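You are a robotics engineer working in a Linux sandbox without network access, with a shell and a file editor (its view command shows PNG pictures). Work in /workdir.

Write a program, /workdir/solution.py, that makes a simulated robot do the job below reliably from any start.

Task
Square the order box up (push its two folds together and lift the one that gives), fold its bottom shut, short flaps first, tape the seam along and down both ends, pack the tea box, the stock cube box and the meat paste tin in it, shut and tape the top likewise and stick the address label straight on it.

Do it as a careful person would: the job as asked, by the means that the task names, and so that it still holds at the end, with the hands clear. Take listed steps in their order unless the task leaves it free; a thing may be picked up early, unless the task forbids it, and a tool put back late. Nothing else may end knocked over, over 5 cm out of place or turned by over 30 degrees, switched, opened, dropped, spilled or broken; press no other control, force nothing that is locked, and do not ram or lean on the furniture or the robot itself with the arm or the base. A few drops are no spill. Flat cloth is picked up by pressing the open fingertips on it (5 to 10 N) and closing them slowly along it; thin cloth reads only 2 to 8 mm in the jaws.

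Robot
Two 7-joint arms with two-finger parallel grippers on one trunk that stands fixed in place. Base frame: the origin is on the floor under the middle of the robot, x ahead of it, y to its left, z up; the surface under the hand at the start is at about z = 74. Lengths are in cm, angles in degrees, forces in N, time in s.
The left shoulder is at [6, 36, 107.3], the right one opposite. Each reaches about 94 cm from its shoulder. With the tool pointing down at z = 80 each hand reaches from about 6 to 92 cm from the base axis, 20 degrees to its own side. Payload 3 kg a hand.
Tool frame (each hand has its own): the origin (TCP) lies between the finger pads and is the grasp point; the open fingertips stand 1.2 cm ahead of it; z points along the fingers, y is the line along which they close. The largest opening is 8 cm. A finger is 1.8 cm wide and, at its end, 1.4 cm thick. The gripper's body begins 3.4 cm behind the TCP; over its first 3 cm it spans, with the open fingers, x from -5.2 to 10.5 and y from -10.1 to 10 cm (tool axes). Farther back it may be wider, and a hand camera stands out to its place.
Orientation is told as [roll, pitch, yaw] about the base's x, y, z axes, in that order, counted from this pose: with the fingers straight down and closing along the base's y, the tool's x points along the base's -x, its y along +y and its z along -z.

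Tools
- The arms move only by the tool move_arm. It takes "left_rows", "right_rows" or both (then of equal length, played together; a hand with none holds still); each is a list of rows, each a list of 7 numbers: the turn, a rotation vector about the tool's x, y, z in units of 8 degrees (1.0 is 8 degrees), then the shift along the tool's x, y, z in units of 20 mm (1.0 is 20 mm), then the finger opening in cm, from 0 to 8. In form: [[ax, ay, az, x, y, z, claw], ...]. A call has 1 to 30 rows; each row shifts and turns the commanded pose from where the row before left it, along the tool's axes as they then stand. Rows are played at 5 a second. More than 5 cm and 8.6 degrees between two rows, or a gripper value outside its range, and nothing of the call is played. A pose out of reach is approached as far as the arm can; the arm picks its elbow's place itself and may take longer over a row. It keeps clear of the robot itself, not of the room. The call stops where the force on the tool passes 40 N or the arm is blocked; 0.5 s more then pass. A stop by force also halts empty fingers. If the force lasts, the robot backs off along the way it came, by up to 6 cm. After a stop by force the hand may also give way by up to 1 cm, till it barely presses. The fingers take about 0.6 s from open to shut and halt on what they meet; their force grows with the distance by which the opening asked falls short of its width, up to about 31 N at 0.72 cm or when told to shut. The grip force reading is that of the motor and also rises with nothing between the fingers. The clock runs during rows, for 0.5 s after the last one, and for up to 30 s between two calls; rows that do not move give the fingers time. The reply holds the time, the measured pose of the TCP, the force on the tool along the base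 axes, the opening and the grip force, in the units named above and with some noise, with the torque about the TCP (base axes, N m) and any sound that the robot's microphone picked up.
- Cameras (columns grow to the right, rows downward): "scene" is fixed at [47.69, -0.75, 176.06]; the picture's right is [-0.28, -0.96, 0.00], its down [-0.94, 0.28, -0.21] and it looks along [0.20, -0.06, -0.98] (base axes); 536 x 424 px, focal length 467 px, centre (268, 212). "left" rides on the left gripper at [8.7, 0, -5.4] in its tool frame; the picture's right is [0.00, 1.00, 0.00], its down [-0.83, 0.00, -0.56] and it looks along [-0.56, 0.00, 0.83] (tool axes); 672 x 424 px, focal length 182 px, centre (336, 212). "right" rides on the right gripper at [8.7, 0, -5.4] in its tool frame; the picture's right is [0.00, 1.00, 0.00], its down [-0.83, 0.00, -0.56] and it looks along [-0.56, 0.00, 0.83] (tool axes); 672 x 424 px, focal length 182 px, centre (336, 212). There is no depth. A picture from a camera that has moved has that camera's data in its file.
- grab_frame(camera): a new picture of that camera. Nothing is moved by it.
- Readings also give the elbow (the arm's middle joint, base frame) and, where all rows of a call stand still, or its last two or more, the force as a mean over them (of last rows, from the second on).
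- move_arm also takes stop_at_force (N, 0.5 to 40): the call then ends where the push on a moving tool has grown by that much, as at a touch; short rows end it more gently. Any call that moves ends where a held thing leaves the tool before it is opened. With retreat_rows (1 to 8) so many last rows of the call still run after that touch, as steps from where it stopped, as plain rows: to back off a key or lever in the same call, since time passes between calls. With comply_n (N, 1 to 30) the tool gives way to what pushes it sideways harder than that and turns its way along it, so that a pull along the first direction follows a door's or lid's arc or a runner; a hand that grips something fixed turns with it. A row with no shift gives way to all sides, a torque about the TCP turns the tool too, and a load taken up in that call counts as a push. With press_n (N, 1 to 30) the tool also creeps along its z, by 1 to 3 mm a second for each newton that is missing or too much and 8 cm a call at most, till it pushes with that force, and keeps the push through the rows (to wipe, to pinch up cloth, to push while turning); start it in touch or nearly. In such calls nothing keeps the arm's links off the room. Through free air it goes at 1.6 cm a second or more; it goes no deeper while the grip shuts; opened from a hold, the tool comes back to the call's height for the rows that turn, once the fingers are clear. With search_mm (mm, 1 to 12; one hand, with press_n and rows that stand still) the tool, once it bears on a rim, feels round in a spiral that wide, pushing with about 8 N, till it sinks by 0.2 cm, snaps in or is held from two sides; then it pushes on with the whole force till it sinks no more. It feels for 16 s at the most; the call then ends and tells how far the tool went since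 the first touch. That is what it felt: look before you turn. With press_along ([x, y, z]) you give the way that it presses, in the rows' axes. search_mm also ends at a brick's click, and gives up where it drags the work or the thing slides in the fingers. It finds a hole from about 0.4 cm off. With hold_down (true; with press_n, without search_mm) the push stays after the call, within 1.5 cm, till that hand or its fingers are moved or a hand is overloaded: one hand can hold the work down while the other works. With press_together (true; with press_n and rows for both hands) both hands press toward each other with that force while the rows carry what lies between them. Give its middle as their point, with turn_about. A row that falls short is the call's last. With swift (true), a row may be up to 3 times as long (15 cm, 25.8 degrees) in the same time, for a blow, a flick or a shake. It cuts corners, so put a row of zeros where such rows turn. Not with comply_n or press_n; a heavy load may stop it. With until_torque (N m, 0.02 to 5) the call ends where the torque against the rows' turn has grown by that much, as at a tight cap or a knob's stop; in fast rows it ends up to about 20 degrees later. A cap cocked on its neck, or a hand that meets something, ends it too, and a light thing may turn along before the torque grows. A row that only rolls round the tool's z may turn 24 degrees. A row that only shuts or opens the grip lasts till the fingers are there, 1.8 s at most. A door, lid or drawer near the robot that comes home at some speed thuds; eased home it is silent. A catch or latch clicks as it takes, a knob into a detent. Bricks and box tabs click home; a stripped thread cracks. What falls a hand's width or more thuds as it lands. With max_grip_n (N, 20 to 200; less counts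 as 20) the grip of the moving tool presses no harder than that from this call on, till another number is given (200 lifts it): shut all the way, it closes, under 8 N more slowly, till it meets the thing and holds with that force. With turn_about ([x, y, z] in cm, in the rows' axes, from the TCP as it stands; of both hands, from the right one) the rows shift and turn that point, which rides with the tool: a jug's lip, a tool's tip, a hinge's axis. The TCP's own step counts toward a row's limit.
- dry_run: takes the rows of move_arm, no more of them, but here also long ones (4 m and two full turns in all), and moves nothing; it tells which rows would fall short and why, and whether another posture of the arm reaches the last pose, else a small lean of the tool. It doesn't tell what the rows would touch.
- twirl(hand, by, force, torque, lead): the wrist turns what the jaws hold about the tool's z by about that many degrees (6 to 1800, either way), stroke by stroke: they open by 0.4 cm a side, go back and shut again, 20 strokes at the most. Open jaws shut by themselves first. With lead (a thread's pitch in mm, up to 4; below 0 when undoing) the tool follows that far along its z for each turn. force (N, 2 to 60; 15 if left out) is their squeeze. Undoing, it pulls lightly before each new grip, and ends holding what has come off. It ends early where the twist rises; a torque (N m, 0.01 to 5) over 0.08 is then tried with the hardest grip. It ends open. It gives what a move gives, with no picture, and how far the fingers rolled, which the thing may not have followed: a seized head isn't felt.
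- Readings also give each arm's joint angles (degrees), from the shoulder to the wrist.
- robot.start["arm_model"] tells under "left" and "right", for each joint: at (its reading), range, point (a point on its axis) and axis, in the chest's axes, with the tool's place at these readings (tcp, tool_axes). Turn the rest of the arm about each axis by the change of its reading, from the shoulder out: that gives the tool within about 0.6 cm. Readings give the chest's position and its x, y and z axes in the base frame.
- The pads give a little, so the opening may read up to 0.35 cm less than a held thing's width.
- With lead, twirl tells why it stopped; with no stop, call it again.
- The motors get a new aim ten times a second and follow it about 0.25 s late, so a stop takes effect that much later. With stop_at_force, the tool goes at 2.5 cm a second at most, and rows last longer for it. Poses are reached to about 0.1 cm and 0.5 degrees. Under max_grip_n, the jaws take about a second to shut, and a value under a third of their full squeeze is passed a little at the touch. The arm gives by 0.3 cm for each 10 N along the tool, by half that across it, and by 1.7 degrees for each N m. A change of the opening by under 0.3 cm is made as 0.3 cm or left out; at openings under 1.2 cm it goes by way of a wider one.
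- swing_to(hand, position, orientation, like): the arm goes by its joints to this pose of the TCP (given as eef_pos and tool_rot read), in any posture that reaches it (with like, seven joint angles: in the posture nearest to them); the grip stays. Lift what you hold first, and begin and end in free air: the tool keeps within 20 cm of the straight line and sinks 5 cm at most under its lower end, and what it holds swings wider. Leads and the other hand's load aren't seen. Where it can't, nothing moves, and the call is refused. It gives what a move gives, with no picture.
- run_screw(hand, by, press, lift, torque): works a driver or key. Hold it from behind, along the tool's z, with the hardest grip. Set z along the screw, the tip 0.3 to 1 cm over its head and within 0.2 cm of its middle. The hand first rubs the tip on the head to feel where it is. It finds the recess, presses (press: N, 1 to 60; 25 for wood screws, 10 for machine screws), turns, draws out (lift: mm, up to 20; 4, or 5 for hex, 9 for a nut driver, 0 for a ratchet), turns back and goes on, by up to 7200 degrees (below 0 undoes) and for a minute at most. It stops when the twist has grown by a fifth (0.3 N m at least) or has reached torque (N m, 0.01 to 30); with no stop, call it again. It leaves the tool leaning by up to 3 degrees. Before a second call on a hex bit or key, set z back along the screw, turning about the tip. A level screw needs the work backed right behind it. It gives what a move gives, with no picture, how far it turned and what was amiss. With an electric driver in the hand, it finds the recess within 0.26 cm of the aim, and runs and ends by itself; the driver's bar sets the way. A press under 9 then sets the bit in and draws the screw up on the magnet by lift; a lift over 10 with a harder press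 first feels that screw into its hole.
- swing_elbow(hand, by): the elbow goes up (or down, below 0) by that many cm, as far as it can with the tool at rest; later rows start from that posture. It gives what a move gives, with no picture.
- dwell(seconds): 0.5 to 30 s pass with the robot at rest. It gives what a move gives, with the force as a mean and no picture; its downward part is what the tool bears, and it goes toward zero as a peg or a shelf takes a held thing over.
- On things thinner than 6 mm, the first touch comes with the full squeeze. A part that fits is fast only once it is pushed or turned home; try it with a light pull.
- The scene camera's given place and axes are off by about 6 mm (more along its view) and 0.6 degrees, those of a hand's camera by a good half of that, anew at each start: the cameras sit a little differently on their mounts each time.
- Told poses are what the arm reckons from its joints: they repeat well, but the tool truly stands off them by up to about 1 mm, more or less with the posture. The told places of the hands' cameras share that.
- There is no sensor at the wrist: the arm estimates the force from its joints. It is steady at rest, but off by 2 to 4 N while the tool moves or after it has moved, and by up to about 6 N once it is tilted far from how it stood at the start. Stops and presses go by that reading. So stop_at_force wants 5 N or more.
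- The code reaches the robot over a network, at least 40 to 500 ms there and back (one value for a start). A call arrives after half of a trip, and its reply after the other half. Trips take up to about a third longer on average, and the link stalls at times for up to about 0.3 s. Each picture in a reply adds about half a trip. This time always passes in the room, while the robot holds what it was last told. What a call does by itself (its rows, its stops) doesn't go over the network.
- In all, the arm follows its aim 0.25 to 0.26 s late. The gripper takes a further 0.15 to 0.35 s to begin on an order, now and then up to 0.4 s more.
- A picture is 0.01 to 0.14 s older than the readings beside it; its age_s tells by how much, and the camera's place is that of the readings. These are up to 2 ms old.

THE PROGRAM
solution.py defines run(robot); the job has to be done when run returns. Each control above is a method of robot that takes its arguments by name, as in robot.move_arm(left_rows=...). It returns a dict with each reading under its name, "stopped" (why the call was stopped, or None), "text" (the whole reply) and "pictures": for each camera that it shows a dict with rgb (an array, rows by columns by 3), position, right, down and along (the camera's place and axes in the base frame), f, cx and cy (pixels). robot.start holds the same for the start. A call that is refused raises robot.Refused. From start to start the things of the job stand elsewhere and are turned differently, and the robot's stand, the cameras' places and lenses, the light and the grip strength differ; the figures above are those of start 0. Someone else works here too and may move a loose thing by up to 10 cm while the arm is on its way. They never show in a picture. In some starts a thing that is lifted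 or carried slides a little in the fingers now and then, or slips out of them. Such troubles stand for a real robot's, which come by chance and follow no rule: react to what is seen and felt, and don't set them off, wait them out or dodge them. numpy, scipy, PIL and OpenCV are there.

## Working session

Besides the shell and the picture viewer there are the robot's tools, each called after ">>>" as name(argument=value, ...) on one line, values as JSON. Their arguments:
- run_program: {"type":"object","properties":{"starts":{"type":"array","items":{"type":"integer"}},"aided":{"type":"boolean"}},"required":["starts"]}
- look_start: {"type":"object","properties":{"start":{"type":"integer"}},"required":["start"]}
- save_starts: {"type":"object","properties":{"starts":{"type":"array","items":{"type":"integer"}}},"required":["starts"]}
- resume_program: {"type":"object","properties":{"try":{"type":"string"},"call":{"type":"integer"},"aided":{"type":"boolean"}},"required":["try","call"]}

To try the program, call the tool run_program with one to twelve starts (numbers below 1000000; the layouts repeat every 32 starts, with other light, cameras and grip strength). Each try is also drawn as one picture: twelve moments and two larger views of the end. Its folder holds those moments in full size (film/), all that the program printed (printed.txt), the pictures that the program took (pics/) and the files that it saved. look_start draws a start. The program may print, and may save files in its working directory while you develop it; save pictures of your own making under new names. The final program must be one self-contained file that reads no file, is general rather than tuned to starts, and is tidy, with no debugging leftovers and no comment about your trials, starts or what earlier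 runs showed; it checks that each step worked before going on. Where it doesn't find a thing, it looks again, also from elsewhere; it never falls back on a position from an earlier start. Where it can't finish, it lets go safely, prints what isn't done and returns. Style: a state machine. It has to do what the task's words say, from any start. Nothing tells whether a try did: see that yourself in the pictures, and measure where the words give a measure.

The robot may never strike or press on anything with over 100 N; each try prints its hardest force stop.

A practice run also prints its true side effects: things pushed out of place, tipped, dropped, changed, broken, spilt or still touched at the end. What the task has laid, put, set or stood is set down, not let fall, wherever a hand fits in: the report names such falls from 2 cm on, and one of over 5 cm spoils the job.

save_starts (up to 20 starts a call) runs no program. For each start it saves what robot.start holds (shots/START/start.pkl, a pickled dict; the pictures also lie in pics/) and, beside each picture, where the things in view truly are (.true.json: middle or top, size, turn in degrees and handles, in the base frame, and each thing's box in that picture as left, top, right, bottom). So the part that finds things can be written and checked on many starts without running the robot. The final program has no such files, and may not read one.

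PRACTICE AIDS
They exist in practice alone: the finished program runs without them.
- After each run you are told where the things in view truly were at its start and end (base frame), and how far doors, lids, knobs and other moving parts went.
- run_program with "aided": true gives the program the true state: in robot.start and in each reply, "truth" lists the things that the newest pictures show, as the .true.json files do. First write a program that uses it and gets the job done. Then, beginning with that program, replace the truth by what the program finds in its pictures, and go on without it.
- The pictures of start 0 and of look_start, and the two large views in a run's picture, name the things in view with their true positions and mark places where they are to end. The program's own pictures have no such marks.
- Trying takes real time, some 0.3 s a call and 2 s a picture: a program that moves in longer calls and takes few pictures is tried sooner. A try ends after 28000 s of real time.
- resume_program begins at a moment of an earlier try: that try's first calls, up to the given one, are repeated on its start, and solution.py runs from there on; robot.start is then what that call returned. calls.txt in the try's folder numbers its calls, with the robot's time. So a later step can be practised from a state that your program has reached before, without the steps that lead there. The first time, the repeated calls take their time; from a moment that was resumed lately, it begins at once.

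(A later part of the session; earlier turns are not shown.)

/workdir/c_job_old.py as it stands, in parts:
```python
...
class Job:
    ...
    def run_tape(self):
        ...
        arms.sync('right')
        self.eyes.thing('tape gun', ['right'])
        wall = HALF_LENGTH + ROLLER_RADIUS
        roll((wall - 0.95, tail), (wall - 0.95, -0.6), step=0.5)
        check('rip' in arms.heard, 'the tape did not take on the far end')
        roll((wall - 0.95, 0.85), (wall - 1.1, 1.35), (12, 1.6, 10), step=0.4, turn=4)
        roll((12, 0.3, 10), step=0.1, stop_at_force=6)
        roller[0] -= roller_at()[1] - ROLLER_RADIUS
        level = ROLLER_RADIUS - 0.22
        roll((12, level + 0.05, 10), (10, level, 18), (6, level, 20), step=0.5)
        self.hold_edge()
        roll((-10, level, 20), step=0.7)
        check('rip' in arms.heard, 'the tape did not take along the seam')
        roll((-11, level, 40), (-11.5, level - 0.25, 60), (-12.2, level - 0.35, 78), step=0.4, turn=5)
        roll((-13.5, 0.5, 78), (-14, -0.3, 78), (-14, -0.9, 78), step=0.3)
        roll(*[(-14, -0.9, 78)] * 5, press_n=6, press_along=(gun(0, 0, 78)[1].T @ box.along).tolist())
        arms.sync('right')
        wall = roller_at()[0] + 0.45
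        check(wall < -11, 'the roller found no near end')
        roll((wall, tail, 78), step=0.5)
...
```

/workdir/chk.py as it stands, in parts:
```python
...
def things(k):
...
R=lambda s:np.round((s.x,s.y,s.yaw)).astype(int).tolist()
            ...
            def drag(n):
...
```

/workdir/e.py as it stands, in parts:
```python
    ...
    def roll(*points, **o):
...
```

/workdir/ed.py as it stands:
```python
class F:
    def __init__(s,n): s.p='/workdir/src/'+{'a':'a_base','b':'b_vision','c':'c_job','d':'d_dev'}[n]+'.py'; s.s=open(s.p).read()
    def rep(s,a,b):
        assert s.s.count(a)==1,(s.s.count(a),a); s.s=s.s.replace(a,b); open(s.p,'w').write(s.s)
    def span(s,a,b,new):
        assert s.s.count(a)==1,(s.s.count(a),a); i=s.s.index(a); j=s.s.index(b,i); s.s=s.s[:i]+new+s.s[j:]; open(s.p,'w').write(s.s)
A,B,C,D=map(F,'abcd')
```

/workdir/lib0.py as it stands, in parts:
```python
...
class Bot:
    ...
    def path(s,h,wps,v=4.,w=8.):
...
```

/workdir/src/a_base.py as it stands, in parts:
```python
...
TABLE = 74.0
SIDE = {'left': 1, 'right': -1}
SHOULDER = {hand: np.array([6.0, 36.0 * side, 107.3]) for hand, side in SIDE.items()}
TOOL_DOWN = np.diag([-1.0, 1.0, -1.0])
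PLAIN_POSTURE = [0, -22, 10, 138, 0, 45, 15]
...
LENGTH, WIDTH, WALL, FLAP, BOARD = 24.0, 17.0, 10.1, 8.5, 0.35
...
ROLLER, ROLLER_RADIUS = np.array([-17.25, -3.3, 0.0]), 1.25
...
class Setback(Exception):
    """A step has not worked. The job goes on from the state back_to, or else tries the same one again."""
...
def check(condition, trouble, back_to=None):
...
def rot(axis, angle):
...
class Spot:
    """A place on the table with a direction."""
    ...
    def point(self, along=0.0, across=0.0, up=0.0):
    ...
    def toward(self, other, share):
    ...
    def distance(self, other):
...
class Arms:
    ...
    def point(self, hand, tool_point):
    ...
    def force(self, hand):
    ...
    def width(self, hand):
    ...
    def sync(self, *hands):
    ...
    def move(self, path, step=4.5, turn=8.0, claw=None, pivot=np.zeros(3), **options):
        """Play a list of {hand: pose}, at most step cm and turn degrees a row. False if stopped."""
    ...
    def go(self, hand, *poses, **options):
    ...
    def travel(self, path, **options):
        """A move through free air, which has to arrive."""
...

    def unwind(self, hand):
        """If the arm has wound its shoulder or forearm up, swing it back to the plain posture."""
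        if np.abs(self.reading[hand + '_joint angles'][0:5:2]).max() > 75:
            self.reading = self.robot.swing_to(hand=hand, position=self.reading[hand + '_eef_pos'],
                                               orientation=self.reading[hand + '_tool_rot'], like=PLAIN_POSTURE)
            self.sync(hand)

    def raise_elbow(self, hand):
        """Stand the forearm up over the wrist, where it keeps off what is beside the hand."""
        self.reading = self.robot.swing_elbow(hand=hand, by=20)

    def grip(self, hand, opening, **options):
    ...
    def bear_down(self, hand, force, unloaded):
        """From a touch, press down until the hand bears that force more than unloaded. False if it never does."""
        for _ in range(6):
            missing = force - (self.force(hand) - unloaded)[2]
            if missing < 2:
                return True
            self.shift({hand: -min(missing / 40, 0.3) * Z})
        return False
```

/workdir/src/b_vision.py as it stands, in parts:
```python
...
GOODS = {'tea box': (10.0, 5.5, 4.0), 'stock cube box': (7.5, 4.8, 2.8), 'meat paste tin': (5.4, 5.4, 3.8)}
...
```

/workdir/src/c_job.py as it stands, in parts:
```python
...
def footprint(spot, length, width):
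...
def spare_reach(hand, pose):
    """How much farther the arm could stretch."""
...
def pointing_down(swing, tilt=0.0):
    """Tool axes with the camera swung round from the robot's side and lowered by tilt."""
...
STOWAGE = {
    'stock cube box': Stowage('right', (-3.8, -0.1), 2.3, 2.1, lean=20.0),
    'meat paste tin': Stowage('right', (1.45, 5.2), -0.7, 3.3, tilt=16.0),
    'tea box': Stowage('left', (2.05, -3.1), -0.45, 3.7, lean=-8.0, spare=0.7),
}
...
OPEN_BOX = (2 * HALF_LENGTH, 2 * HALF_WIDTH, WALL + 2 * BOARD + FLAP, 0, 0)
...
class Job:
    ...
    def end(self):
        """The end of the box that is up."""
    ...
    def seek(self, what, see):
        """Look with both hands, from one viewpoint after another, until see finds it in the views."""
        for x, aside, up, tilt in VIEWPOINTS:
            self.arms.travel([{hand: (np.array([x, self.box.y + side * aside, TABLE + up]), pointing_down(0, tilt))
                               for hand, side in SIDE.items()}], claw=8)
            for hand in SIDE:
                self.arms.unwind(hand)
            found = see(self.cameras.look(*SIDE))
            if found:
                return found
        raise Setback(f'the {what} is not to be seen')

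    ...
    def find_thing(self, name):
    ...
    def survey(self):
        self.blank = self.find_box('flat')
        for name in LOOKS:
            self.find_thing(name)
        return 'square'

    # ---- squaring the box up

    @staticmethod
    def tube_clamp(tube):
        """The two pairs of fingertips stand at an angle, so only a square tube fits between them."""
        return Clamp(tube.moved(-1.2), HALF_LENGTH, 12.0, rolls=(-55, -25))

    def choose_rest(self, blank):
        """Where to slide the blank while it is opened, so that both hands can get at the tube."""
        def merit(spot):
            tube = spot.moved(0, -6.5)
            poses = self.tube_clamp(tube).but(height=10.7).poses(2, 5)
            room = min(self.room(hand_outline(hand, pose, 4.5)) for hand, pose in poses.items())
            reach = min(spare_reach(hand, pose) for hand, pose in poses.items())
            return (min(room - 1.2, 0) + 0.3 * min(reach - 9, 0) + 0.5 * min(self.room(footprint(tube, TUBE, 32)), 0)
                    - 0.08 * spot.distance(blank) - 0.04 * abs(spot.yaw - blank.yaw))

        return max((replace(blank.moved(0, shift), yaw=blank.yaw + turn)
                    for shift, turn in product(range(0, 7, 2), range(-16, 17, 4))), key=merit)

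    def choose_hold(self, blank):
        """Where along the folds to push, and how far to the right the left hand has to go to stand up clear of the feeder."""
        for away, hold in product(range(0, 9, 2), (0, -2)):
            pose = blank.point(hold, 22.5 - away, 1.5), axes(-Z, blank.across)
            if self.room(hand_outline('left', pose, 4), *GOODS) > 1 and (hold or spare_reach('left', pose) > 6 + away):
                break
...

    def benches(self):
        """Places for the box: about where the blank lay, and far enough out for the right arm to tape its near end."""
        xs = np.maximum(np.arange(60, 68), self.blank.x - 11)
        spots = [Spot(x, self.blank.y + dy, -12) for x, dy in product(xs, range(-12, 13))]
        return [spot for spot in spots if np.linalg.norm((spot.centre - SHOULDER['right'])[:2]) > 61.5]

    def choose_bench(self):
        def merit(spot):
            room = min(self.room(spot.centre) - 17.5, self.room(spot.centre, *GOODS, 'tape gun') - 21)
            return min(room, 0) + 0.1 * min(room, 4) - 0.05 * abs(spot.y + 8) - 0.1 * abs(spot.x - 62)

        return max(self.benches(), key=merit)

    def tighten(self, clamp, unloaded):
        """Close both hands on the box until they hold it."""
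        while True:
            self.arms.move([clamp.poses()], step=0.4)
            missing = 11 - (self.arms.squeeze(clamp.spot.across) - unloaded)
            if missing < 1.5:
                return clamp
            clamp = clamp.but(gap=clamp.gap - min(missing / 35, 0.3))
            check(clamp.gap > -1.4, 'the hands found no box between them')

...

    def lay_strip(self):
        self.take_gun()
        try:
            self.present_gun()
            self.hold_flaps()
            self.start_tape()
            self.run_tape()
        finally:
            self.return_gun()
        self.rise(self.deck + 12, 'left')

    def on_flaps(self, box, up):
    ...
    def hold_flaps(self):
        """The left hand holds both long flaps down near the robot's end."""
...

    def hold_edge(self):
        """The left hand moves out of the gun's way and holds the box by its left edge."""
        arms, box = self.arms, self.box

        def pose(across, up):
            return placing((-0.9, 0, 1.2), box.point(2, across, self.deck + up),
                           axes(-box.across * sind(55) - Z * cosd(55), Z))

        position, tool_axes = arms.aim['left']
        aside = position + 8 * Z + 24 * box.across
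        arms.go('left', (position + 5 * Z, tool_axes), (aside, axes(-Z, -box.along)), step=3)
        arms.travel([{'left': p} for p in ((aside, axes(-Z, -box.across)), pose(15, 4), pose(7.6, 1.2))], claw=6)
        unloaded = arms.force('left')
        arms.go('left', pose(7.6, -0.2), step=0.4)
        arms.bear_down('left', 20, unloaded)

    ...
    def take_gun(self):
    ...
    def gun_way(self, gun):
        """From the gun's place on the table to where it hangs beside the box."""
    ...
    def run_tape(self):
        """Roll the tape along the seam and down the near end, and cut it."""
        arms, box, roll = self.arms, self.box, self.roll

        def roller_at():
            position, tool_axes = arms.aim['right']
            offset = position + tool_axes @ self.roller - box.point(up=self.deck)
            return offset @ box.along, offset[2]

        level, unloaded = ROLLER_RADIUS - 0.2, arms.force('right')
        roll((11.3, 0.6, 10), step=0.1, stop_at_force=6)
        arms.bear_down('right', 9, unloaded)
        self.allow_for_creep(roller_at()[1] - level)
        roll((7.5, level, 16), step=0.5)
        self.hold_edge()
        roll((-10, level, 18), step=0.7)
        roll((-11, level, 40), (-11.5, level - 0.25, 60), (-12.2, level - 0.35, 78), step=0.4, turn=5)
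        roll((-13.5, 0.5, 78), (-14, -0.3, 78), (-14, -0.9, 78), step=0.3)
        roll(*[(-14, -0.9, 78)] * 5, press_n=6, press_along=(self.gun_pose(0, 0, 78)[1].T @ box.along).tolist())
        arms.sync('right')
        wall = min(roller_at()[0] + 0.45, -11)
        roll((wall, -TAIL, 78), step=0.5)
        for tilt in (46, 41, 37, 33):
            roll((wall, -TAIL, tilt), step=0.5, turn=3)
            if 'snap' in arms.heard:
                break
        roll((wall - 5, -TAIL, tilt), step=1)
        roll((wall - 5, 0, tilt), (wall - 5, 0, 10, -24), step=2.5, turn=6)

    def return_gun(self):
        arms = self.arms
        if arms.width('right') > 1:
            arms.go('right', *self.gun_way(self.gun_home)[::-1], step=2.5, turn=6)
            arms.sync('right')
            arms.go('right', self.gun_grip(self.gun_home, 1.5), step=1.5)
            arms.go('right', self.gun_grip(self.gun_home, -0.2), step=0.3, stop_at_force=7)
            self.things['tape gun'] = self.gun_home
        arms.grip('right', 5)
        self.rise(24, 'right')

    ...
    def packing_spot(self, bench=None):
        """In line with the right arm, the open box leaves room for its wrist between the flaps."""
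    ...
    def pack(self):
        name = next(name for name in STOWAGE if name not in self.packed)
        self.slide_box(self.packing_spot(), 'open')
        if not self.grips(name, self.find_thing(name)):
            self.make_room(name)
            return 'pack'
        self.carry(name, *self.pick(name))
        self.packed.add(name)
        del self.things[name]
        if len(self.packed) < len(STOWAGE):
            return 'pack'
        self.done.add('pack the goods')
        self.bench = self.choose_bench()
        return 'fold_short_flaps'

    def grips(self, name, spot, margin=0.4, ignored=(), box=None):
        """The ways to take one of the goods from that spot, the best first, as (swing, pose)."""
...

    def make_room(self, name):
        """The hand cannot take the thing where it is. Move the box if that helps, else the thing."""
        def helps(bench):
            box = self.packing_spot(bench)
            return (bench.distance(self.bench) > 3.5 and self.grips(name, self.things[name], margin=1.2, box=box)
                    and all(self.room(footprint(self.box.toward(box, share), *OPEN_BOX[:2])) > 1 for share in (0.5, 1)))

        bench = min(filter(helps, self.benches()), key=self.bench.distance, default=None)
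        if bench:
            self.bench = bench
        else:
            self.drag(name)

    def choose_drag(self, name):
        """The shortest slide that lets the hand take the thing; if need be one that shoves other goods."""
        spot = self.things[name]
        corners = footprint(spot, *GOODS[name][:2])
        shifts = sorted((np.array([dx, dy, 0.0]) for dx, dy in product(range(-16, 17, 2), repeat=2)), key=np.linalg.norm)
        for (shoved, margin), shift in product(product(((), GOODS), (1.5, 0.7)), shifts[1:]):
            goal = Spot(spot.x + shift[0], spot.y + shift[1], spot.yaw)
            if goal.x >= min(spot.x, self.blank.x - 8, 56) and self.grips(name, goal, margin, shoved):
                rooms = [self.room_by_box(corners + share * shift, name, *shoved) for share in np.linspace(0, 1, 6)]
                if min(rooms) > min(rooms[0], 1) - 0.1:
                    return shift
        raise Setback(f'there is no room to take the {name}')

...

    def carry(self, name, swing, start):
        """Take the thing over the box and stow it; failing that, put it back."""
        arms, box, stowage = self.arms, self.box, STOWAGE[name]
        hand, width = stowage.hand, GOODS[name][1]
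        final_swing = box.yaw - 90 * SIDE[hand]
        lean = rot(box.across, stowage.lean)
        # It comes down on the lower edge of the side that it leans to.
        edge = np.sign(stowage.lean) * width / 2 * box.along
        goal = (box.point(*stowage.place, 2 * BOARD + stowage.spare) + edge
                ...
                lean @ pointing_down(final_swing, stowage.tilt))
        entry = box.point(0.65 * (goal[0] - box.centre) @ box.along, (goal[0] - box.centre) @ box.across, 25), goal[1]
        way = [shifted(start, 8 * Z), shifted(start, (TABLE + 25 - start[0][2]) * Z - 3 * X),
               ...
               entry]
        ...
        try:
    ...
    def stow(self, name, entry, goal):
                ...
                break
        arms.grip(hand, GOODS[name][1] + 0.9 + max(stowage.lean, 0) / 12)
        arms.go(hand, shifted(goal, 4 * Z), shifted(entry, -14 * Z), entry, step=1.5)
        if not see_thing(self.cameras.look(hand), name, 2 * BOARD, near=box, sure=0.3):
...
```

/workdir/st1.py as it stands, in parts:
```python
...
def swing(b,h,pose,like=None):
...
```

```bash
cd /workdir; cut -c1-160 runs/083_start48/log.txt | grep -v things; cat runs/083_start48/printed.txt
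```

```text
134 t236 l[55.7,-7.8,25.9] F[-2,0,0] w8.00  
135 t237 l[54.9,-7.8,30.3] F[-2,1,-2] w8.00  
136 t240 l[55.0,-8.0,20.6] F[-3,0,11] w7.91  
137 t241 l[55.0,-7.9,20.3] F[-3,2,11] w7.89  
138 t242 l[55.0,-8.0,20.2] F[-1,0,14] w7.87  
139 t243 l[55.0,-8.0,20.2] F[-4,1,15] w7.87  
140 t243 l[55.0,-8.0,20.2] F[-2,0,19] w7.87  
    held gun h [5.99,-0.05,0.39] twist 0.1 pivot -2.6 box [60.7, -18.0, 87.6] -12.0
143 t246 r[78.8,-13.3,30.2] F[-3,-3,-3] w2.21 g21 L[-2,0,19]  
144 t251 r[76.5,-13.0,32.6] F[1,-2,-4] w2.60 g21 L[-3,1,19]  heard: rip
145 t255 r[76.4,-12.8,36.3] F[1,-3,-5] w2.25 g21 L[-3,2,18]  heard: rip, rip
146 t258 r[74.3,-12.5,38.7] F[-2,-2,-4] w2.21 g21 L[-3,1,18]  
    started gun h [5.42,-0.04,0.42] twist 0.4 pivot -2.8 box [60.6, -18.1, 87.6] -12.0
[-0.38370724  0.          0.18505927]
149 t260 r[74.2,-12.4,38.4] F[-3,-2,1] w2.21 g21 L[-2,0,1] TOUCH heard: rip
150 t261 r[74.2,-12.4,38.4] F[-3,-2,4] w2.21 g21 L[-3,-1,0]  
151 t263 r[68.7,-11.1,38.3] F[0,-2,2] w2.21 g20 L[-2,-1,0]  heard: rip
152 t266 l[60.1,15.5,28.1] F[-2,1,0] w8.00  
153 t271 l[66.9,-2.2,21.5] F[-1,0,1] w6.00  
154 t272 l[66.9,-2.2,20.3] F[-2,-1,4] w6.00  
155 t273 l[66.9,-2.2,20.3] F[-2,-1,10] w6.00  
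156 t274 l[67.0,-2.2,20.2] F[-2,0,16] w6.00  
157 t275 l[66.9,-2.2,20.2] F[-2,0,19] w6.00  
158 t276 l[66.9,-2.2,20.2] F[-2,0,21] w6.00  
159 t281 r[51.0,-7.1,38.3] F[0,-2,5] w2.21 g21 L[-2,-1,22]  heard: rip, rip, rip, rip, rip
160 t285 r[34.6,-3.4,26.4] F[-2,0,0] w2.23 g21 L[-2,0,23]  heard: rip
161 t288 r[32.8,-3.0,24.8] F[-2,-4,-5] w2.21 g21 L[-3,-1,23]  
162 t289 r[33.0,-3.0,24.9] F[-7,0,-3] w2.21 g21 L[-3,-1,22]  heard: rip
163 t292 r[33.4,-3.0,19.8] F[-8,0,-4] w2.28 g22 L[-3,-1,22]  heard: rip
164 t295 r[39.6,-4.4,27.9] F[-3,-2,-5] w2.28 g21 L[-3,-1,22]  
165 t296 r[40.9,-4.8,28.8] F[-3,-2,-4] w2.28 g21 L[-3,1,21]  heard: snap
166 t298 r[36.1,-3.6,28.8] F[-1,-3,-5] w2.28 g21 L[-2,0,21]  
167 t301 r[39.9,-29.1,37.5] F[-3,-3,-4] w2.21 g20 L[-3,-1,20]  
    done gun h [5.32,-0.02,0.38] twist 0.2 pivot -2.2 box [60.7, -18.0, 87.6] -12.0
[-0.87996605  0.          0.17927816]
170 t308 r[66.8,-57.1,22.2] F[-2,-2,-3] w2.21 g21 L[-2,0,20]  
171 t310 r[67.5,-59.0,21.5] F[2,-1,-3] w2.21 g21 L[-2,1,22]  
172 t313 r[67.6,-58.8,4.6] F[0,-3,-1] w2.21 g21 L[-2,0,23]  
173 t315 r[67.6,-58.8,3.3] F[-1,-2,-3] w2.21 g21 L[-3,0,3] TOUCH 
174 t316 r[67.6,-58.8,3.3] F[0,-2,1] w4.99 L[-3,0,2]  
175 t318 r[67.6,-58.9,23.9] F[1,-1,0] w4.99 L[-1,0,4]  
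176 t319 l[67.0,-2.2,30.9] F[-2,0,0] w6.00  
== mark call 176 t319
177 t322 l[49.0,12.5,38.9] F[-2,0,-1] w8.00 r[49.1,-31.5,39.1] F[-2,-3,2] w8.00  
178 swing left [6, -23, 24, 138, 0, 46, 30]
   BOX p6 shut -> shut[63.1,-9.6,-12.9] [0.85,0.82] err[0.2,0.0,-0.6] bbf90 fbf90 lbf91 lw88 rbf95 ([60.7, -18.0, 87.6], -12.0, 90)
   TAPE p8 True
183 t332 l[81.4,6.4,30.6] F[-1,-1,0] w8.00  
   SHORT left by 9.9 q [15, 64, 18, 23, -8, 87, -50] elbow [36.0,25.0,114.0] left hand would fall short: row 1 (row 1: the arm is stretched; short by 9.8 cm and
END bbf90 fbf90 lbf91 lw88 rbf95 ([60.7, -18.0, 87.6], -12.0, 90)
 (most recent call last):
  File "solution.py", line 1713, in run
    if 'experiment' in globals(): experiment(job,spy)
                                  ~~~~~~~~~~^^^^^^^^^
  File "solution.py", line 1737, in experiment
    arms.travel([{'left':(box.point(12,22,job.deck+14),pointing_down(-60,10))},{'left':(box.point(20,14,job.deck+6),pointing_down(-100,10))}]); job.cameras.look('left')
    ~~~~~~~~~~~^^^^^^^^^^^^^^^^^^^^^^^^^^^^^^^^^^^^^^^^^^^^^^^^^^^^^^^^^^^^^^^^^^^^^^^^^^^^^^^^^^^^^^^^^^^^^^^^^^^^^^^^^^^^^^^^^^^^^^^^^^^^^^^
  File "solution.py", line 226, in travel
    check(self.move(path, **options), self.reading['stopped'] or 'an arm did not reach its place')
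    ~~~~~^^^^^^^^^^^^^^^^^^^^^^^^^^^^^^^^^^^^^^^^^^^^^^^^^^^^^^^^^^^^^^^^^^^^^^^^^^^^^^^^^^^^^^^^^
  File "solution.py", line 50, in check
    raise Setback(trouble, back_to)
<run_path>.Setback: an arm did not reach its place
```

```bash
cd /workdir
python - <<'E'
from ed import *
C.rep("""        level, unloaded = ROLLER_RADIUS - 0.2, arms.force('right')
        roll((11.3, 0.6, 10), step=0.1, stop_at_force=6)
        arms.bear_down('right', 9, unloaded)
""","""        level = ROLLER_RADIUS - 0.2
        roll((11.3, 1.6, 10))
        arms.bear_down('right', 9, arms.force('right'))
""")
A.rep("""        for _ in range(6):
            missing = force""","""        for _ in range(7):
            missing = force""")
A.rep('''"""From a touch, press down until''','''"""From a touch, or nearly, press down until''')
A.span("    def unwind(self, hand):","    def raise_elbow",'''    def swing(self, hand, pose):
        """Go to a pose by the joints, into the plain posture."""
        turn = Rotation.from_matrix(pose[1] @ TOOL_DOWN).as_euler('xyz', degrees=True)
        self.reading = self.robot.swing_to(hand=hand, position=pose[0].tolist(), orientation=turn.tolist(),
                                           like=PLAIN_POSTURE)
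        self.sync(hand)

    def cruise(self, path, **options):
        """A move high above the work. An arm that has wound itself up on the way swings on to the last pose."""
        self.sync(*path[0])
        self.move(path, **options)
        check(not self.reading['stopped'], self.reading['stopped'])
        for hand, pose in path[-1].items():
            wound = np.abs(self.reading[hand + '_joint angles'][0:5:2]).max() > 75
            if wound or np.linalg.norm(self.pose(hand)[0] - pose[0]) > 2:
                self.swing(hand, pose)

''')
C.rep("""            self.arms.travel([{hand: (np.array([x, self.box.y + side * aside, TABLE + up]), pointing_down(0, tilt))
                               for hand, side in SIDE.items()}], claw=8)
            for hand in SIDE:
                self.arms.unwind(hand)
""","""            self.arms.cruise([{hand: (np.array([x, self.box.y + side * aside, TABLE + up]), pointing_down(0, tilt))
                               for hand, side in SIDE.items()}], claw=8)
""")
C.rep("""            arms.go('right', *self.gun_way(self.gun_home)[::-1], step=2.5, turn=6)
            arms.sync('right')
""","""            way = self.gun_way(self.gun_home)
            if not arms.go('right', *way[::-1], step=2.5, turn=6) and arms.width('right') > 1:
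                arms.swing('right', way[0])
            arms.sync('right')
""")
C.rep("""    def lay_strip(self):
        self.take_gun()""","""    def lay_strip(self):
        if self.box.distance(self.bench) > 3.5 or abs(self.box.yaw - self.bench.yaw) > 10:
            self.draw_box_back()
            raise Setback('the box had to be slid back to its place')
        self.take_gun()""")
C.rep("""    def hold_edge(self):""","""    def draw_box_back(self):
        self.hold_flaps()
        depth = self.arms.aim['left'][0][2] - self.on_flaps(self.box, 0)[0][2]
        self.arms.go('left', *[self.on_flaps(self.box.toward(self.bench, share), depth) for share in (0.25, 0.5, 0.75, 1)],
                     step=0.6, turn=2)
        self.box = self.bench

    def hold_edge(self):""")
E
sed -n '/^== pack/,$p' runs/075_start55/log.txt | grep -n "^==\|SETBACK" | head -8; awk '/^== pack/{c++} c>=3' runs/075_start55/log.txt | awk '/^== fold_long/{exit} {print}' | cut -c1-150 | grep -v things | head -90
```

```text
1:== pack call 185 t356
23:== pack call 207 t400
46:== pack call 230 t441
66:SETBACK the tea box met the box on its way in
70:== pack call 253 t486
95:== fold_short_flaps call 278 t522
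120:== fold_long_flaps call 302 t570
145:SETBACK the right long flap jammed
== pack call 230 t441
231 t444 l[49.0,3.6,39.0] F[0,-1,-2] w8.01 r[48.9,-40.4,38.8] F[-3,1,0] w8.01  
   BOX p65 open -> open[65.4,-18.1,5.6] [1.0,0.98] err[0.3,0.2,0.4] bbf90 fbf90 lbf90 lw88 rbf90 ([66.2, -26.9, 79.2], -175.0, 90)
234 t446 l[49.0,3.9,39.0] F[-2,-2,-2] w8.01 r[49.0,-40.1,39.0] F[-3,0,0] w8.01  
   THING p67 tea box [52.8,9.1,149.8] [1.0,1.0] err[-0.1,0.2,-0.2] ([52.8, 8.9, 76.0], -30.0, 0)
237 t449 l[52.4,9.3,23.6] F[-1,0,-2] w8.01  
238 swing left [-31, 10, 62, 127, -12, 48, 8]
239 t451 l[52.4,9.4,14.6] F[1,-2,-2] w8.01  
   THING p69 tea box [52.9,9.0,149.5] [1.0] err[0.0,0.2,-0.5] ([52.8, 8.9, 76.0], -30.0, 0)
241 t453 l[52.6,9.4,7.7] F[-1,-1,-2] w8.01  
242 t456 l[52.6,9.3,3.7] F[1,0,0] w8.01  
243 t458 l[52.6,9.3,3.7] F[0,0,0] w5.39 g18  
244 t460 l[52.6,9.3,11.7] F[1,1,-2] w5.39 g18  
245 t464 l[65.8,-19.1,25.0] F[-1,-1,-3] w5.35 g18  
246 t465 l[65.8,-19.1,25.1] F[-1,-2,-3] w5.35 g18  
247 t471 l[65.6,-19.1,14.1] F[1,-1,-1] w5.35 g18 TOUCH 
248 t473 l[65.9,-19.1,24.8] F[0,-1,-2] w5.35 g18  
249 t477 l[52.5,9.1,11.5] F[0,-1,-2] w5.35 g18  
250 t481 l[52.6,9.1,4.4] F[1,-1,0] w5.35 g18 TOUCH 
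SETBACK the tea box met the box on its way in
251 t483 l[52.5,9.0,4.4] F[1,0,-1] w6.86  
252 t484 r[49.0,-40.1,39.0] F[-2,2,2] w8.01  
253 t486 l[52.4,9.1,25.6] F[0,0,-3] w6.86 r[49.1,-40.1,39.0] F[-3,0,0] w8.01  
== pack call 253 t486
254 t487 l[49.1,3.9,39.0] F[0,-2,-2] w7.98 r[49.0,-40.1,39.0] F[-2,1,0] w8.01  
   BOX p70 open -> open[65.4,-18.1,5.6] [0.99,0.97] err[0.2,0.1,0.4] bbf90 fbf90 lbf90 lw88 rbf90 ([66.2, -26.9, 79.2], -175.0, 90)
257 t490 l[49.0,3.9,39.0] F[0,-1,-2] w7.98 r[49.0,-40.2,39.0] F[-2,0,-1] w8.01  
   THING p72 tea box [53.0,9.2,150.0] [1.0,1.0][0.64,0.54] err[-0.1,0.3,-0.0] ([52.9, 8.9, 76.0], -30.0, 0)
260 t493 l[52.5,9.4,23.7] F[1,0,-2] w7.98  
261 swing left [-28, 9, 59, 127, -10, 49, 7]
262 t495 l[52.6,9.4,14.6] F[0,0,0] w7.98  
   THING p74 tea box [53.0,9.1,149.6] [1.0] err[0.0,0.2,-0.4] ([52.9, 8.9, 76.0], -30.0, 0)
264 t497 l[52.6,9.2,7.8] F[-1,0,-1] w7.98  
265 t499 l[52.7,9.3,3.8] F[-1,0,-2] w7.98  
266 t501 l[52.7,9.3,3.8] F[-1,0,-2] w5.39 g18  
267 t502 l[52.7,9.3,11.8] F[1,-1,-3] w5.39 g18  
268 t507 l[65.8,-19.2,25.1] F[1,0,-2] w5.39 g19  
269 t508 l[65.8,-19.2,25.1] F[0,0,-2] w5.39 g18  
270 t515 l[65.9,-19.3,10.1] F[-1,-1,0] w5.39 g18  
271 t516 l[66.2,-19.3,9.3] F[-1,0,-1] w5.39 g18  
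272 t518 l[66.5,-19.2,7.9] F[0,-1,-2] w5.39 g18 TOUCH 
273 t520 l[66.8,-19.4,8.3] F[-1,0,-2] w5.39 g18  
   SHORT left by 2.3 q [35, 82, 32, 25, -40, 72, -32] elbow [30.0,14.0,105.0] left hand would fall short: row 1 (row 1: the arm is stretched; short by
275 t521 l[66.8,-19.4,8.2] F[-1,0,-2] w6.37  
276 t522 l[66.8,-19.5,8.4] F[1,0,-2] w6.37  
   SHORT left by 16.6 q [35, 81, 31, 27, -38, 71, -32] elbow [30.0,14.0,105.0] left hand would fall short: row 1 (row 1: the arm is stretched; short b
   THING p75 tea box [67.4,-21.2,98.7] [0.58] err[1.6,-0.1,-0.3] ([67.2, -19.6, 76.7], -81.0, 5)
== fold_short_flaps call 278 t522
279 t526 l[48.9,3.7,38.9] F[-1,0,-2] w7.98 r[49.0,-40.2,39.0] F[-3,0,-1] w8.01  
   BOX p76 open -> open[63.8,-14.0,3.0] [0.95,0.99][0.69,0.76] err[-0.3,1.9,7.7] bbf90 fbf90 lbf90 lw88 rbf90 ([64.2, -22.9, 79.2], -177.0, 90)
282 t531 r[64.2,-22.6,24.8] F[-2,1,0] w4.90  
283 t532 r[64.2,-22.6,16.9] F[-3,0,1] w4.90  
284 t534 r[64.3,-22.6,16.9] F[-2,-1,0] w0.32 g29  
285 t537 r[59.7,-25.2,16.9] F[-3,1,0] w0.35 g30  
286 t538 r[59.7,-25.2,16.9] F[-3,0,0] w4.03  
287 t539 r[59.6,-25.2,24.8] F[-3,1,-1] w4.03  
288 t541 r[62.7,-23.8,28.9] F[-3,1,0] w4.03  
289 t544 l[49.0,3.7,39.1] F[1,-1,-2] w7.98 r[49.0,-40.3,39.0] F[-3,1,-1] w8.01  
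   BOX p78 open -> open[65.1,-18.0,-37.5] [0.99,0.94][0.77,0.61] err[0.2,0.3,0.5] bbf90 fbf90 lbf90 lw88 rbf90 ([59.7, -25.2, 79.2], 142.0, 90)
292 t549 l[50.2,-7.3,24.4] F[-1,1,-2] w7.98 r[80.1,-28.7,24.3] F[-2,0,0] w8.01  
293 t552 l[50.1,-7.3,19.4] F[-2,0,0] w7.98 r[80.2,-28.8,19.4] F[-3,3,-1] w8.01  
294 t557 l[55.8,-11.8,9.7] F[2,-2,3] w8.01 r[74.3,-24.1,9.5] F[-6,3,4] w8.01  
295 t558 l[55.4,-11.5,9.3] F[3,-4,2] w8.01 r[74.8,-24.4,9.0] F[-7,2,3] w8.01  
296 t559 l[54.9,-11.2,8.9] F[4,-4,2] w8.01 r[75.1,-24.6,8.9] F[-11,6,8] w8.01  
297 t560 l[54.5,-10.9,8.4] F[4,-4,2] w8.01 r[75.6,-24.8,8.8] F[-12,7,16] w8.01  
298 t561 l[54.0,-10.5,8.0] F[5,-5,-1] w8.01 r[76.0,-25.0,8.7] F[-13,10,21] w8.01  
299 t562 l[53.6,-10.3,7.8] F[10,-10,-2] w8.01 r[76.3,-25.2,8.7] F[-23,11,24] w8.01  
300 t565 l[53.6,-10.3,7.8] F[10,-10,-2] w8.01 r[76.3,-25.2,8.7] F[-22,11,24] w8.01  
301 t568 l[54.5,-10.6,13.0] F[0,-1,-3] w7.98 r[75.8,-25.5,12.9] F[-4,1,0] w8.01  
302 t570 l[54.4,-10.6,24.6] F[-2,-1,-2] w7.98 r[75.7,-25.4,24.7] F[-4,-1,0] w8.01  
```

```bash
cd /workdir; python - <<'E'
from ed import *
C.span("    def carry(self, name, swing, start):","        entry = box.point(0.65",'''    @staticmethod
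    def stowed(name, box):
        """The pose that sets the thing on the floor of the box, on the lower edge of the side that it leans to."""
        stowage = STOWAGE[name]
        side, lean = SIDE[stowage.hand], rot(box.across, stowage.lean)
        edge = np.sign(stowage.lean) * GOODS[name][1] / 2 * box.along
        return (box.point(*stowage.place, 2 * BOARD + stowage.spare) + edge
                - lean @ (edge + stowage.overhang * side * box.across - stowage.grip_height * Z),
                lean @ pointing_down(box.yaw - 90 * side, stowage.tilt))

    def carry(self, name, swing, start):
        """Take the thing over the box and stow it; failing that, put it back."""
        arms, box, stowage = self.arms, self.box, STOWAGE[name]
        hand, goal = stowage.hand, self.stowed(name, box)
        final_swing = box.yaw - 90 * SIDE[hand]
''')
E
cat > k8.py <<'E'
exec(open('src/a_base.py').read()+open('src/b_vision.py').read()+open('src/c_job.py').read())
class J(Job):
    def __init__(s): pass
j=J()
for x,y in ((62,2),(62,-8),(62,-10),(63.2,-12.4),(64.2,-14.8),(65.4,-18.1),(66,-8),(60,-14),(58,-18)):
    b=j.packing_spot(Spot(x,y,-12)); print(x,y,[round(float(spare_reach(STOWAGE[n].hand,j.stowed(n,b))),1) for n in STOWAGE])
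E
python k8.py; for s in 40 44 47; do awk '/^== pack/{c++} c>=3' runs/075_start$s/log.txt | awk '/^== fold_short/{exit} {print}' | tail -7 | cut -c1-110; done; cat chk.py | head -40
```

```text
62 2 [6.2, 9.6, 11.8]
62 -8 [11.2, 14.6, 6.1]
62 -10 [12.1, 15.5, 4.9]
63.2 -12.4 [12.0, 15.3, 2.5]
64.2 -14.8 [11.9, 15.3, 0.3]
65.4 -18.1 [11.8, 15.2, -2.7]
66 -8 [7.7, 11.0, 3.1]
60 -14 [15.5, 18.8, 3.8]
58 -18 [18.8, 22.0, 2.4]
247 t498 l[66.0,-17.4,10.2] F[-1,0,-2] w5.36 g19  
248 t500 l[66.3,-17.4,9.5] F[-1,1,-1] w5.36 g20  
249 t502 l[66.6,-17.3,6.6] F[0,-1,-1] w5.36 g19  
250 t504 l[66.3,-17.3,5.4] F[0,0,-1] w5.36 g19  
251 t506 l[66.3,-17.3,5.5] F[0,0,0] w6.38  
252 t510 l[65.7,-17.5,25.0] F[0,2,0] w6.38  
   THING p70 tea box [66.5,-17.9,100.0] [0.65] err[-0.3,0.1,1.0] ([66.6, -17.6, 76.6], 99.0, 5)
263 t461 l[65.0,-15.2,10.1] F[0,0,-2] w5.37 g18  
264 t462 l[65.2,-15.2,9.3] F[0,1,-1] w5.37 g18  
265 t465 l[65.6,-15.0,6.5] F[1,1,-1] w5.37 g18  
266 t466 l[65.2,-15.2,5.3] F[0,0,0] w5.37 g17  
267 t468 l[65.2,-15.2,5.3] F[1,0,0] w6.38  
268 t471 l[64.7,-15.2,24.9] F[-1,1,-2] w6.38  
   THING p78 tea box [65.4,-15.3,100.0] [0.48] err[0.3,0.2,0.0] ([65.6, -15.5, 76.6], 100.0, 5)
270 t578 l[64.7,-10.4,10.0] F[-1,1,-1] w5.38 g19  
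271 t579 l[64.9,-10.3,9.4] F[-1,1,-1] w5.38 g19  
272 t582 l[65.3,-10.2,6.5] F[-1,0,-1] w5.38 g19  
273 t584 l[64.9,-10.3,5.3] F[0,1,1] w5.38 g18  
274 t585 l[64.9,-10.3,5.3] F[0,1,3] w6.37  
275 t589 l[64.4,-10.5,24.9] F[-1,0,-1] w6.37  
   THING p75 tea box [65.2,-11.0,105.8] [0.8] err[-0.3,0.2,0.8] ([65.4, -10.6, 76.6], 105.0, 5)
import time
for f in ('a_base','b_vision','c_job'): exec(open(f'src/{f}.py').read())
from lay import layout
def things(k):
    T,M,a,u,v=layout(k); o={}
    for n in ('tea box','stock cube box','meat paste tin','label feeder'):
        if n in T: o[n]=Spot(*T[n]['centre'][:2],T[n]['yaw'])
    if 'label feeder' in o: o['label feeder'].yaw=wrap(o['label feeder'].yaw,90)
    if 'red tape gun' in T:
        t=T['red tape gun']; o['tape gun']=Spot(*(np.array(t['handles'][0])+6.1*heading(t['yaw']))[:2],t['yaw'])
    return Spot(*M,a),o,T
R=lambda s:np.round((s.x,s.y,s.yaw)).astype(int).tolist()
if __name__=='__main__':
  for k in range(32):
    b,th,T=things(k); j=Job.__new__(Job); j.things=th; j.upright=False; j.blank=b; j.bumps=Counter(); t0=time.time()
    rest=j.choose_rest(b); j.box=rest.moved(0,-6.5); j.bench=j.choose_bench()
    P=j.tube_clamp(j.box).but(height=10.7).poses(2,5)
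    cr=j.room(hand_outline('left',(b.point(0,22.5,1.5),axes(-Z,b.across)),4),*GOODS) if 'label feeder' in th else 9
    o=f"{k} {R(b)} sh{rest.distance(b):.0f} t{rest.yaw-b.yaw:.0f} cr{cr:.1f} reach{min(spare_reach(h,P[h]) for h in SIDE):.0f} room{min(j.room(hand_outline(h,P[h],4.5)) for h in SIDE):.1f} bench{R(j.bench)[:2]} {j.room(j.bench.centre):.0f}"
    j.upright=True; j.box=j.packing_spot()
    for n in STOWAGE:
        if n not in th: o+=' ?'; continue
        if j.grips(n,th[n]): o+=' ok'
        else:
            def drag(n):
                global o; o+=f" {n[:4]}{j.choose_drag(n)[:2].astype(int).tolist()}"
            j.drag=drag
            try:
                b0=j.bench; j.make_room(n)
                if j.bench is not b0: o+=f" {n[:4]}B{R(j.bench)[:2]}"; j.box=j.packing_spot()
            except Setback: o+=f" {n[:4]}NONE{R(th[n])}"
        if len(th)>1: del th[n]
    print(o,f'{time.time()-t0:.0f}s')
```

```bash
cd /workdir; python - <<'E'
from ed import *
C.rep("""        if not self.grips(name, self.find_thing(name)):
            self.make_room(name)
            return 'pack'
""","""        self.find_thing(name)
        if self.make_room(name):
            return 'pack'
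""")
C.span("    def make_room(self, name):","    def choose_drag",'''    def make_room(self, name):
        """If the hand cannot take the thing or stow it, move the box, or else the thing. Returns whether it did."""
        def can_take(box, margin):
            return self.grips(name, self.things[name], margin, box=box)

        def can_stow(box, margin):
            return spare_reach(STOWAGE[name].hand, self.stowed(name, box)) > margin

        def is_free(box):
            return all(self.room(footprint(self.box.toward(box, share), *OPEN_BOX[:2])) > 1 for share in (0.5, 1))

        if can_take(self.box, 0.4) and can_stow(self.box, 2):
            return False
        boxes = [box for box in map(self.packing_spot, self.benches())
                 if box.distance(self.box) > 3 and can_stow(box, 4) and is_free(box)]
        boxes = [box for box in boxes if can_take(box, 1.2)] or ([] if can_stow(self.box, 2) else boxes)
        if boxes:
            self.bench = replace(min(boxes, key=self.box.distance), yaw=self.bench.yaw)
        elif can_take(self.box, 0.4):
            return False
        else:
            self.drag(name)
        return True

''')
C.span("    def benches(self):","    def tighten",'''    def benches(self):
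        """Places for the box, about where the blank lay."""
        xs = np.maximum(np.arange(60, 68), self.blank.x - 11)
        return [Spot(x, y, -12) for x, y in product(xs, np.arange(min(self.blank.y - 12, -8), max(self.blank.y + 12, -6)))]

    def choose_bench(self):
        """The roomiest of them that is far enough out for the right arm to tape the near end."""
        def merit(spot):
            room = min(self.room(spot.centre) - 17.5, self.room(spot.centre, *GOODS, 'tape gun') - 21)
            return min(room, 0) + 0.1 * min(room, 4) - 0.05 * abs(spot.y + 8) - 0.1 * abs(spot.x - 62)

        return max((spot for spot in self.benches() if np.linalg.norm((spot.centre - SHOULDER['right'])[:2]) > 61.5), key=merit)

''')
C.rep("""                break
        arms.grip(hand, GOODS[name][1] + 0.9""","""                break
        check(arms.reading['stopped'] or arms.pose(hand)[0][2] < goal[0][2] + 0.8, f'the {name} did not get to the floor of the box')
        arms.grip(hand, GOODS[name][1] + 0.9""")
s=open('chk.py').read()
i=s.index("        if j.grips(n,th[n])"); k=s.index("        if len(th)>1")
s=s[:i]+'''        def drag(n):
            global o; sh=j.choose_drag(n); o+=f" {n[:4]}{sh[:2].astype(int).tolist()}"; th[n]=Spot(th[n].x+sh[0],th[n].y+sh[1],th[n].yaw)
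        j.drag=drag
        try:
            for _ in range(4):
                b0=j.bench
                if not j.make_room(n): o+=' ok'; break
                if j.bench is not b0: o+=f" {n[:4]}B{R(j.bench)[:2]}"; j.box=j.packing_spot()
        except Setback: o+=f" {n[:4]}NONE{R(th[n])}"
        if n=='tea box': o+=f" r{spare_reach('left',j.stowed(n,j.box)):.1f}"
'''+s[k:]
open('chk.py','w').write(s)
E
python chk.py | cut -d' ' -f1,10- | cut -c1-120; awk '/^== pack/{c++} c>=1&&c<=4' runs/075_start44/log.txt | grep "THING\|SETB\|==\|things\|BOX" | cut -c1-150 | head -16
```

```text
0 bench[62, -10] 22 ok ok ok r5.2 0s
1 bench[62, -5] 21 ok ok tea [4, -4] ok r8.0 0s
2 bench[62, -6] 21 ok ok ok r7.1 0s
3 bench[62, -10] 25 ok ok ok r5.1 0s
4 bench[62, -10] 19 ok ok ok r4.9 0s
5 bench[62, -8] 22 stoc[-4, 2] ok ok ok r6.2 0s
6 bench[62, 2] 22 ok ok ok r11.6 0s
7 bench[62, -10] 18 ok ok tea [0, 6] ok r4.6 0s
8 bench[64, -15] 21 stoc[-4, 0] ok ok tea B[63, -10] tea [0, 4] ok r4.2 0s
9 bench[62, -3] 21 ok ok ok r8.9 0s
10 bench[62, -8] 25 stoc[0, 6] ok ok tea [-2, -4] ok r6.1 1s
11 bench[62, -8] 25 ok ok ok r6.1 0s
12 bench[63, -13] 21 ok ok tea [-2, 0] ok r2.5 0s
13 bench[62, -3] 22 ok ok ok r9.1 0s
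14 bench[62, 1] 21 ok ok tea [-2, -2] ok r11.2 0s
15 bench[62, -8] 22 stoc[-4, 0] ok ok tea [-10, -6] ok r5.8 1s
16 bench[62, -8] 19 stoc[10, -4] ok ok ok r6.4 0s
17 bench[63, -12] 21 ok ok ok r2.8 0s
18 bench[62, -8] 22 ok ok ok r6.3 0s
19 bench[62, -8] 24 ok ok ok r5.8 0s
20 bench[63, -12] 19 ok ok ok r3.1 0s
21 bench[62, -5] 22 ok ok ok r7.9 0s
22 bench[62, -8] 26 stoc[0, 4] ok ok tea [0, -2] ok r6.2 1s
23 bench[65, -19] 23 ok ok tea B[60, -14] ok r4.0 0s
24 bench[62, -5] 21 ok ok ok r8.0 0s
25 bench[64, -14] 21 stoc[0, 4] ok ok tea B[61, -12] tea [-6, 0] ok r4.4 1s
26 bench[62, -5] 21 ok ok ok r7.9 0s
27 bench[62, -8] 25 ok ok ok r6.0 0s
28 bench[62, -8] 26 ok ok ok r5.9 0s
29 bench[62, -10] 22 ok ok tea [-2, 6] ok r5.1 0s
30 bench[62, -8] 25 ok ok ok r6.2 0s
31 bench[62, -8] 21 ok ok ok r6.4 0s
== pack call 172 t322
   things tea[1.0,0.48]err[-0.1,-0.1,0.2] stock[0.54,0.9]err[0.1,0.1,-1.5] meat[0.8,1.0]err[0.1,0.2,-0.0] tape[0.97,0.98]err[0.1,-0.0,0.8] label[0.91,
   BOX p49 open -> open[63.2,-12.4,9.9] [0.92,0.92] err[0.3,-0.1,0.0] bbf90 fbf90 lbf90 lw88 rbf90 ([64.8, -20.9, 79.2], -170.0, 90)
   THING p51 stock cube box [96.3,-30.6,71.8] [0.0,0.75] err[34.8,-2.0,41.8] ([65.1, -46.3, 75.4], 30.0, 0)
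SETBACK there is no room to slide the stock cube box
== pack call 182 t333
   things tea[1.0,0.51]err[-0.1,-0.0,0.1] stock[0.03,0.67]- meat[0.95,1.0]err[0.1,0.2,0.0] tape[0.97,0.98]err[0.1,-0.0,0.8] label[0.91,0.52]err[0.1,0.
   BOX p53 open -> open[63.2,-12.4,10.2] [0.89,0.91] err[0.3,-0.0,0.3] bbf90 fbf90 lbf90 lw88 rbf90 ([64.8, -20.9, 79.2], -170.0, 90)
   THING p55 stock cube box [96.3,-30.9,75.9] [0.0,0.75] err[34.7,-2.3,45.9] ([65.1, -46.3, 75.4], 30.0, 0)
SETBACK there is no room to slide the stock cube box
== pack call 191 t340
   things tea[1.0,0.52]err[-0.1,-0.1,0.2] stock[0.08,0.77]err[34.7,-1.9,37.0] meat[0.95,1.0]err[0.0,0.3,0.0] tape[0.97,0.98]err[0.1,0.0,0.8] label[0.9
   BOX p57 open -> open[63.2,-12.4,10.2] [0.89,0.92] err[0.3,-0.0,0.2] bbf90 fbf90 lbf90 lw88 rbf90 ([64.8, -20.9, 79.2], -170.0, 90)
   THING p59 stock cube box [65.2,-46.2,28.8] [0.56,0.88] err[0.2,0.1,-1.2] ([65.1, -46.3, 75.4], 30.0, 0)
   THING p61 stock cube box [65.2,-46.1,30.5] [0.79] err[0.2,0.1,0.5] ([65.1, -46.3, 75.4], 30.0, 0)
   THING p62 stock cube box [60.0,-13.1,100.0] [0.7] err[0.1,-0.4,-0.0] ([59.6, -13.3, 76.1], 100.0, 9)
```

```bash
cd /workdir/src; ls; wc -l a_base.py b_vision.py c_job.py d_dev.py; cat mk.py
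```

```text
a_base.py
b_stub.py
b_vision.py
c_job.py
d_dev.py
  267 a_base.py
  355 b_vision.py
  967 c_job.py
  162 d_dev.py
 1751 totalcat: mk.py: No such file or directory
```

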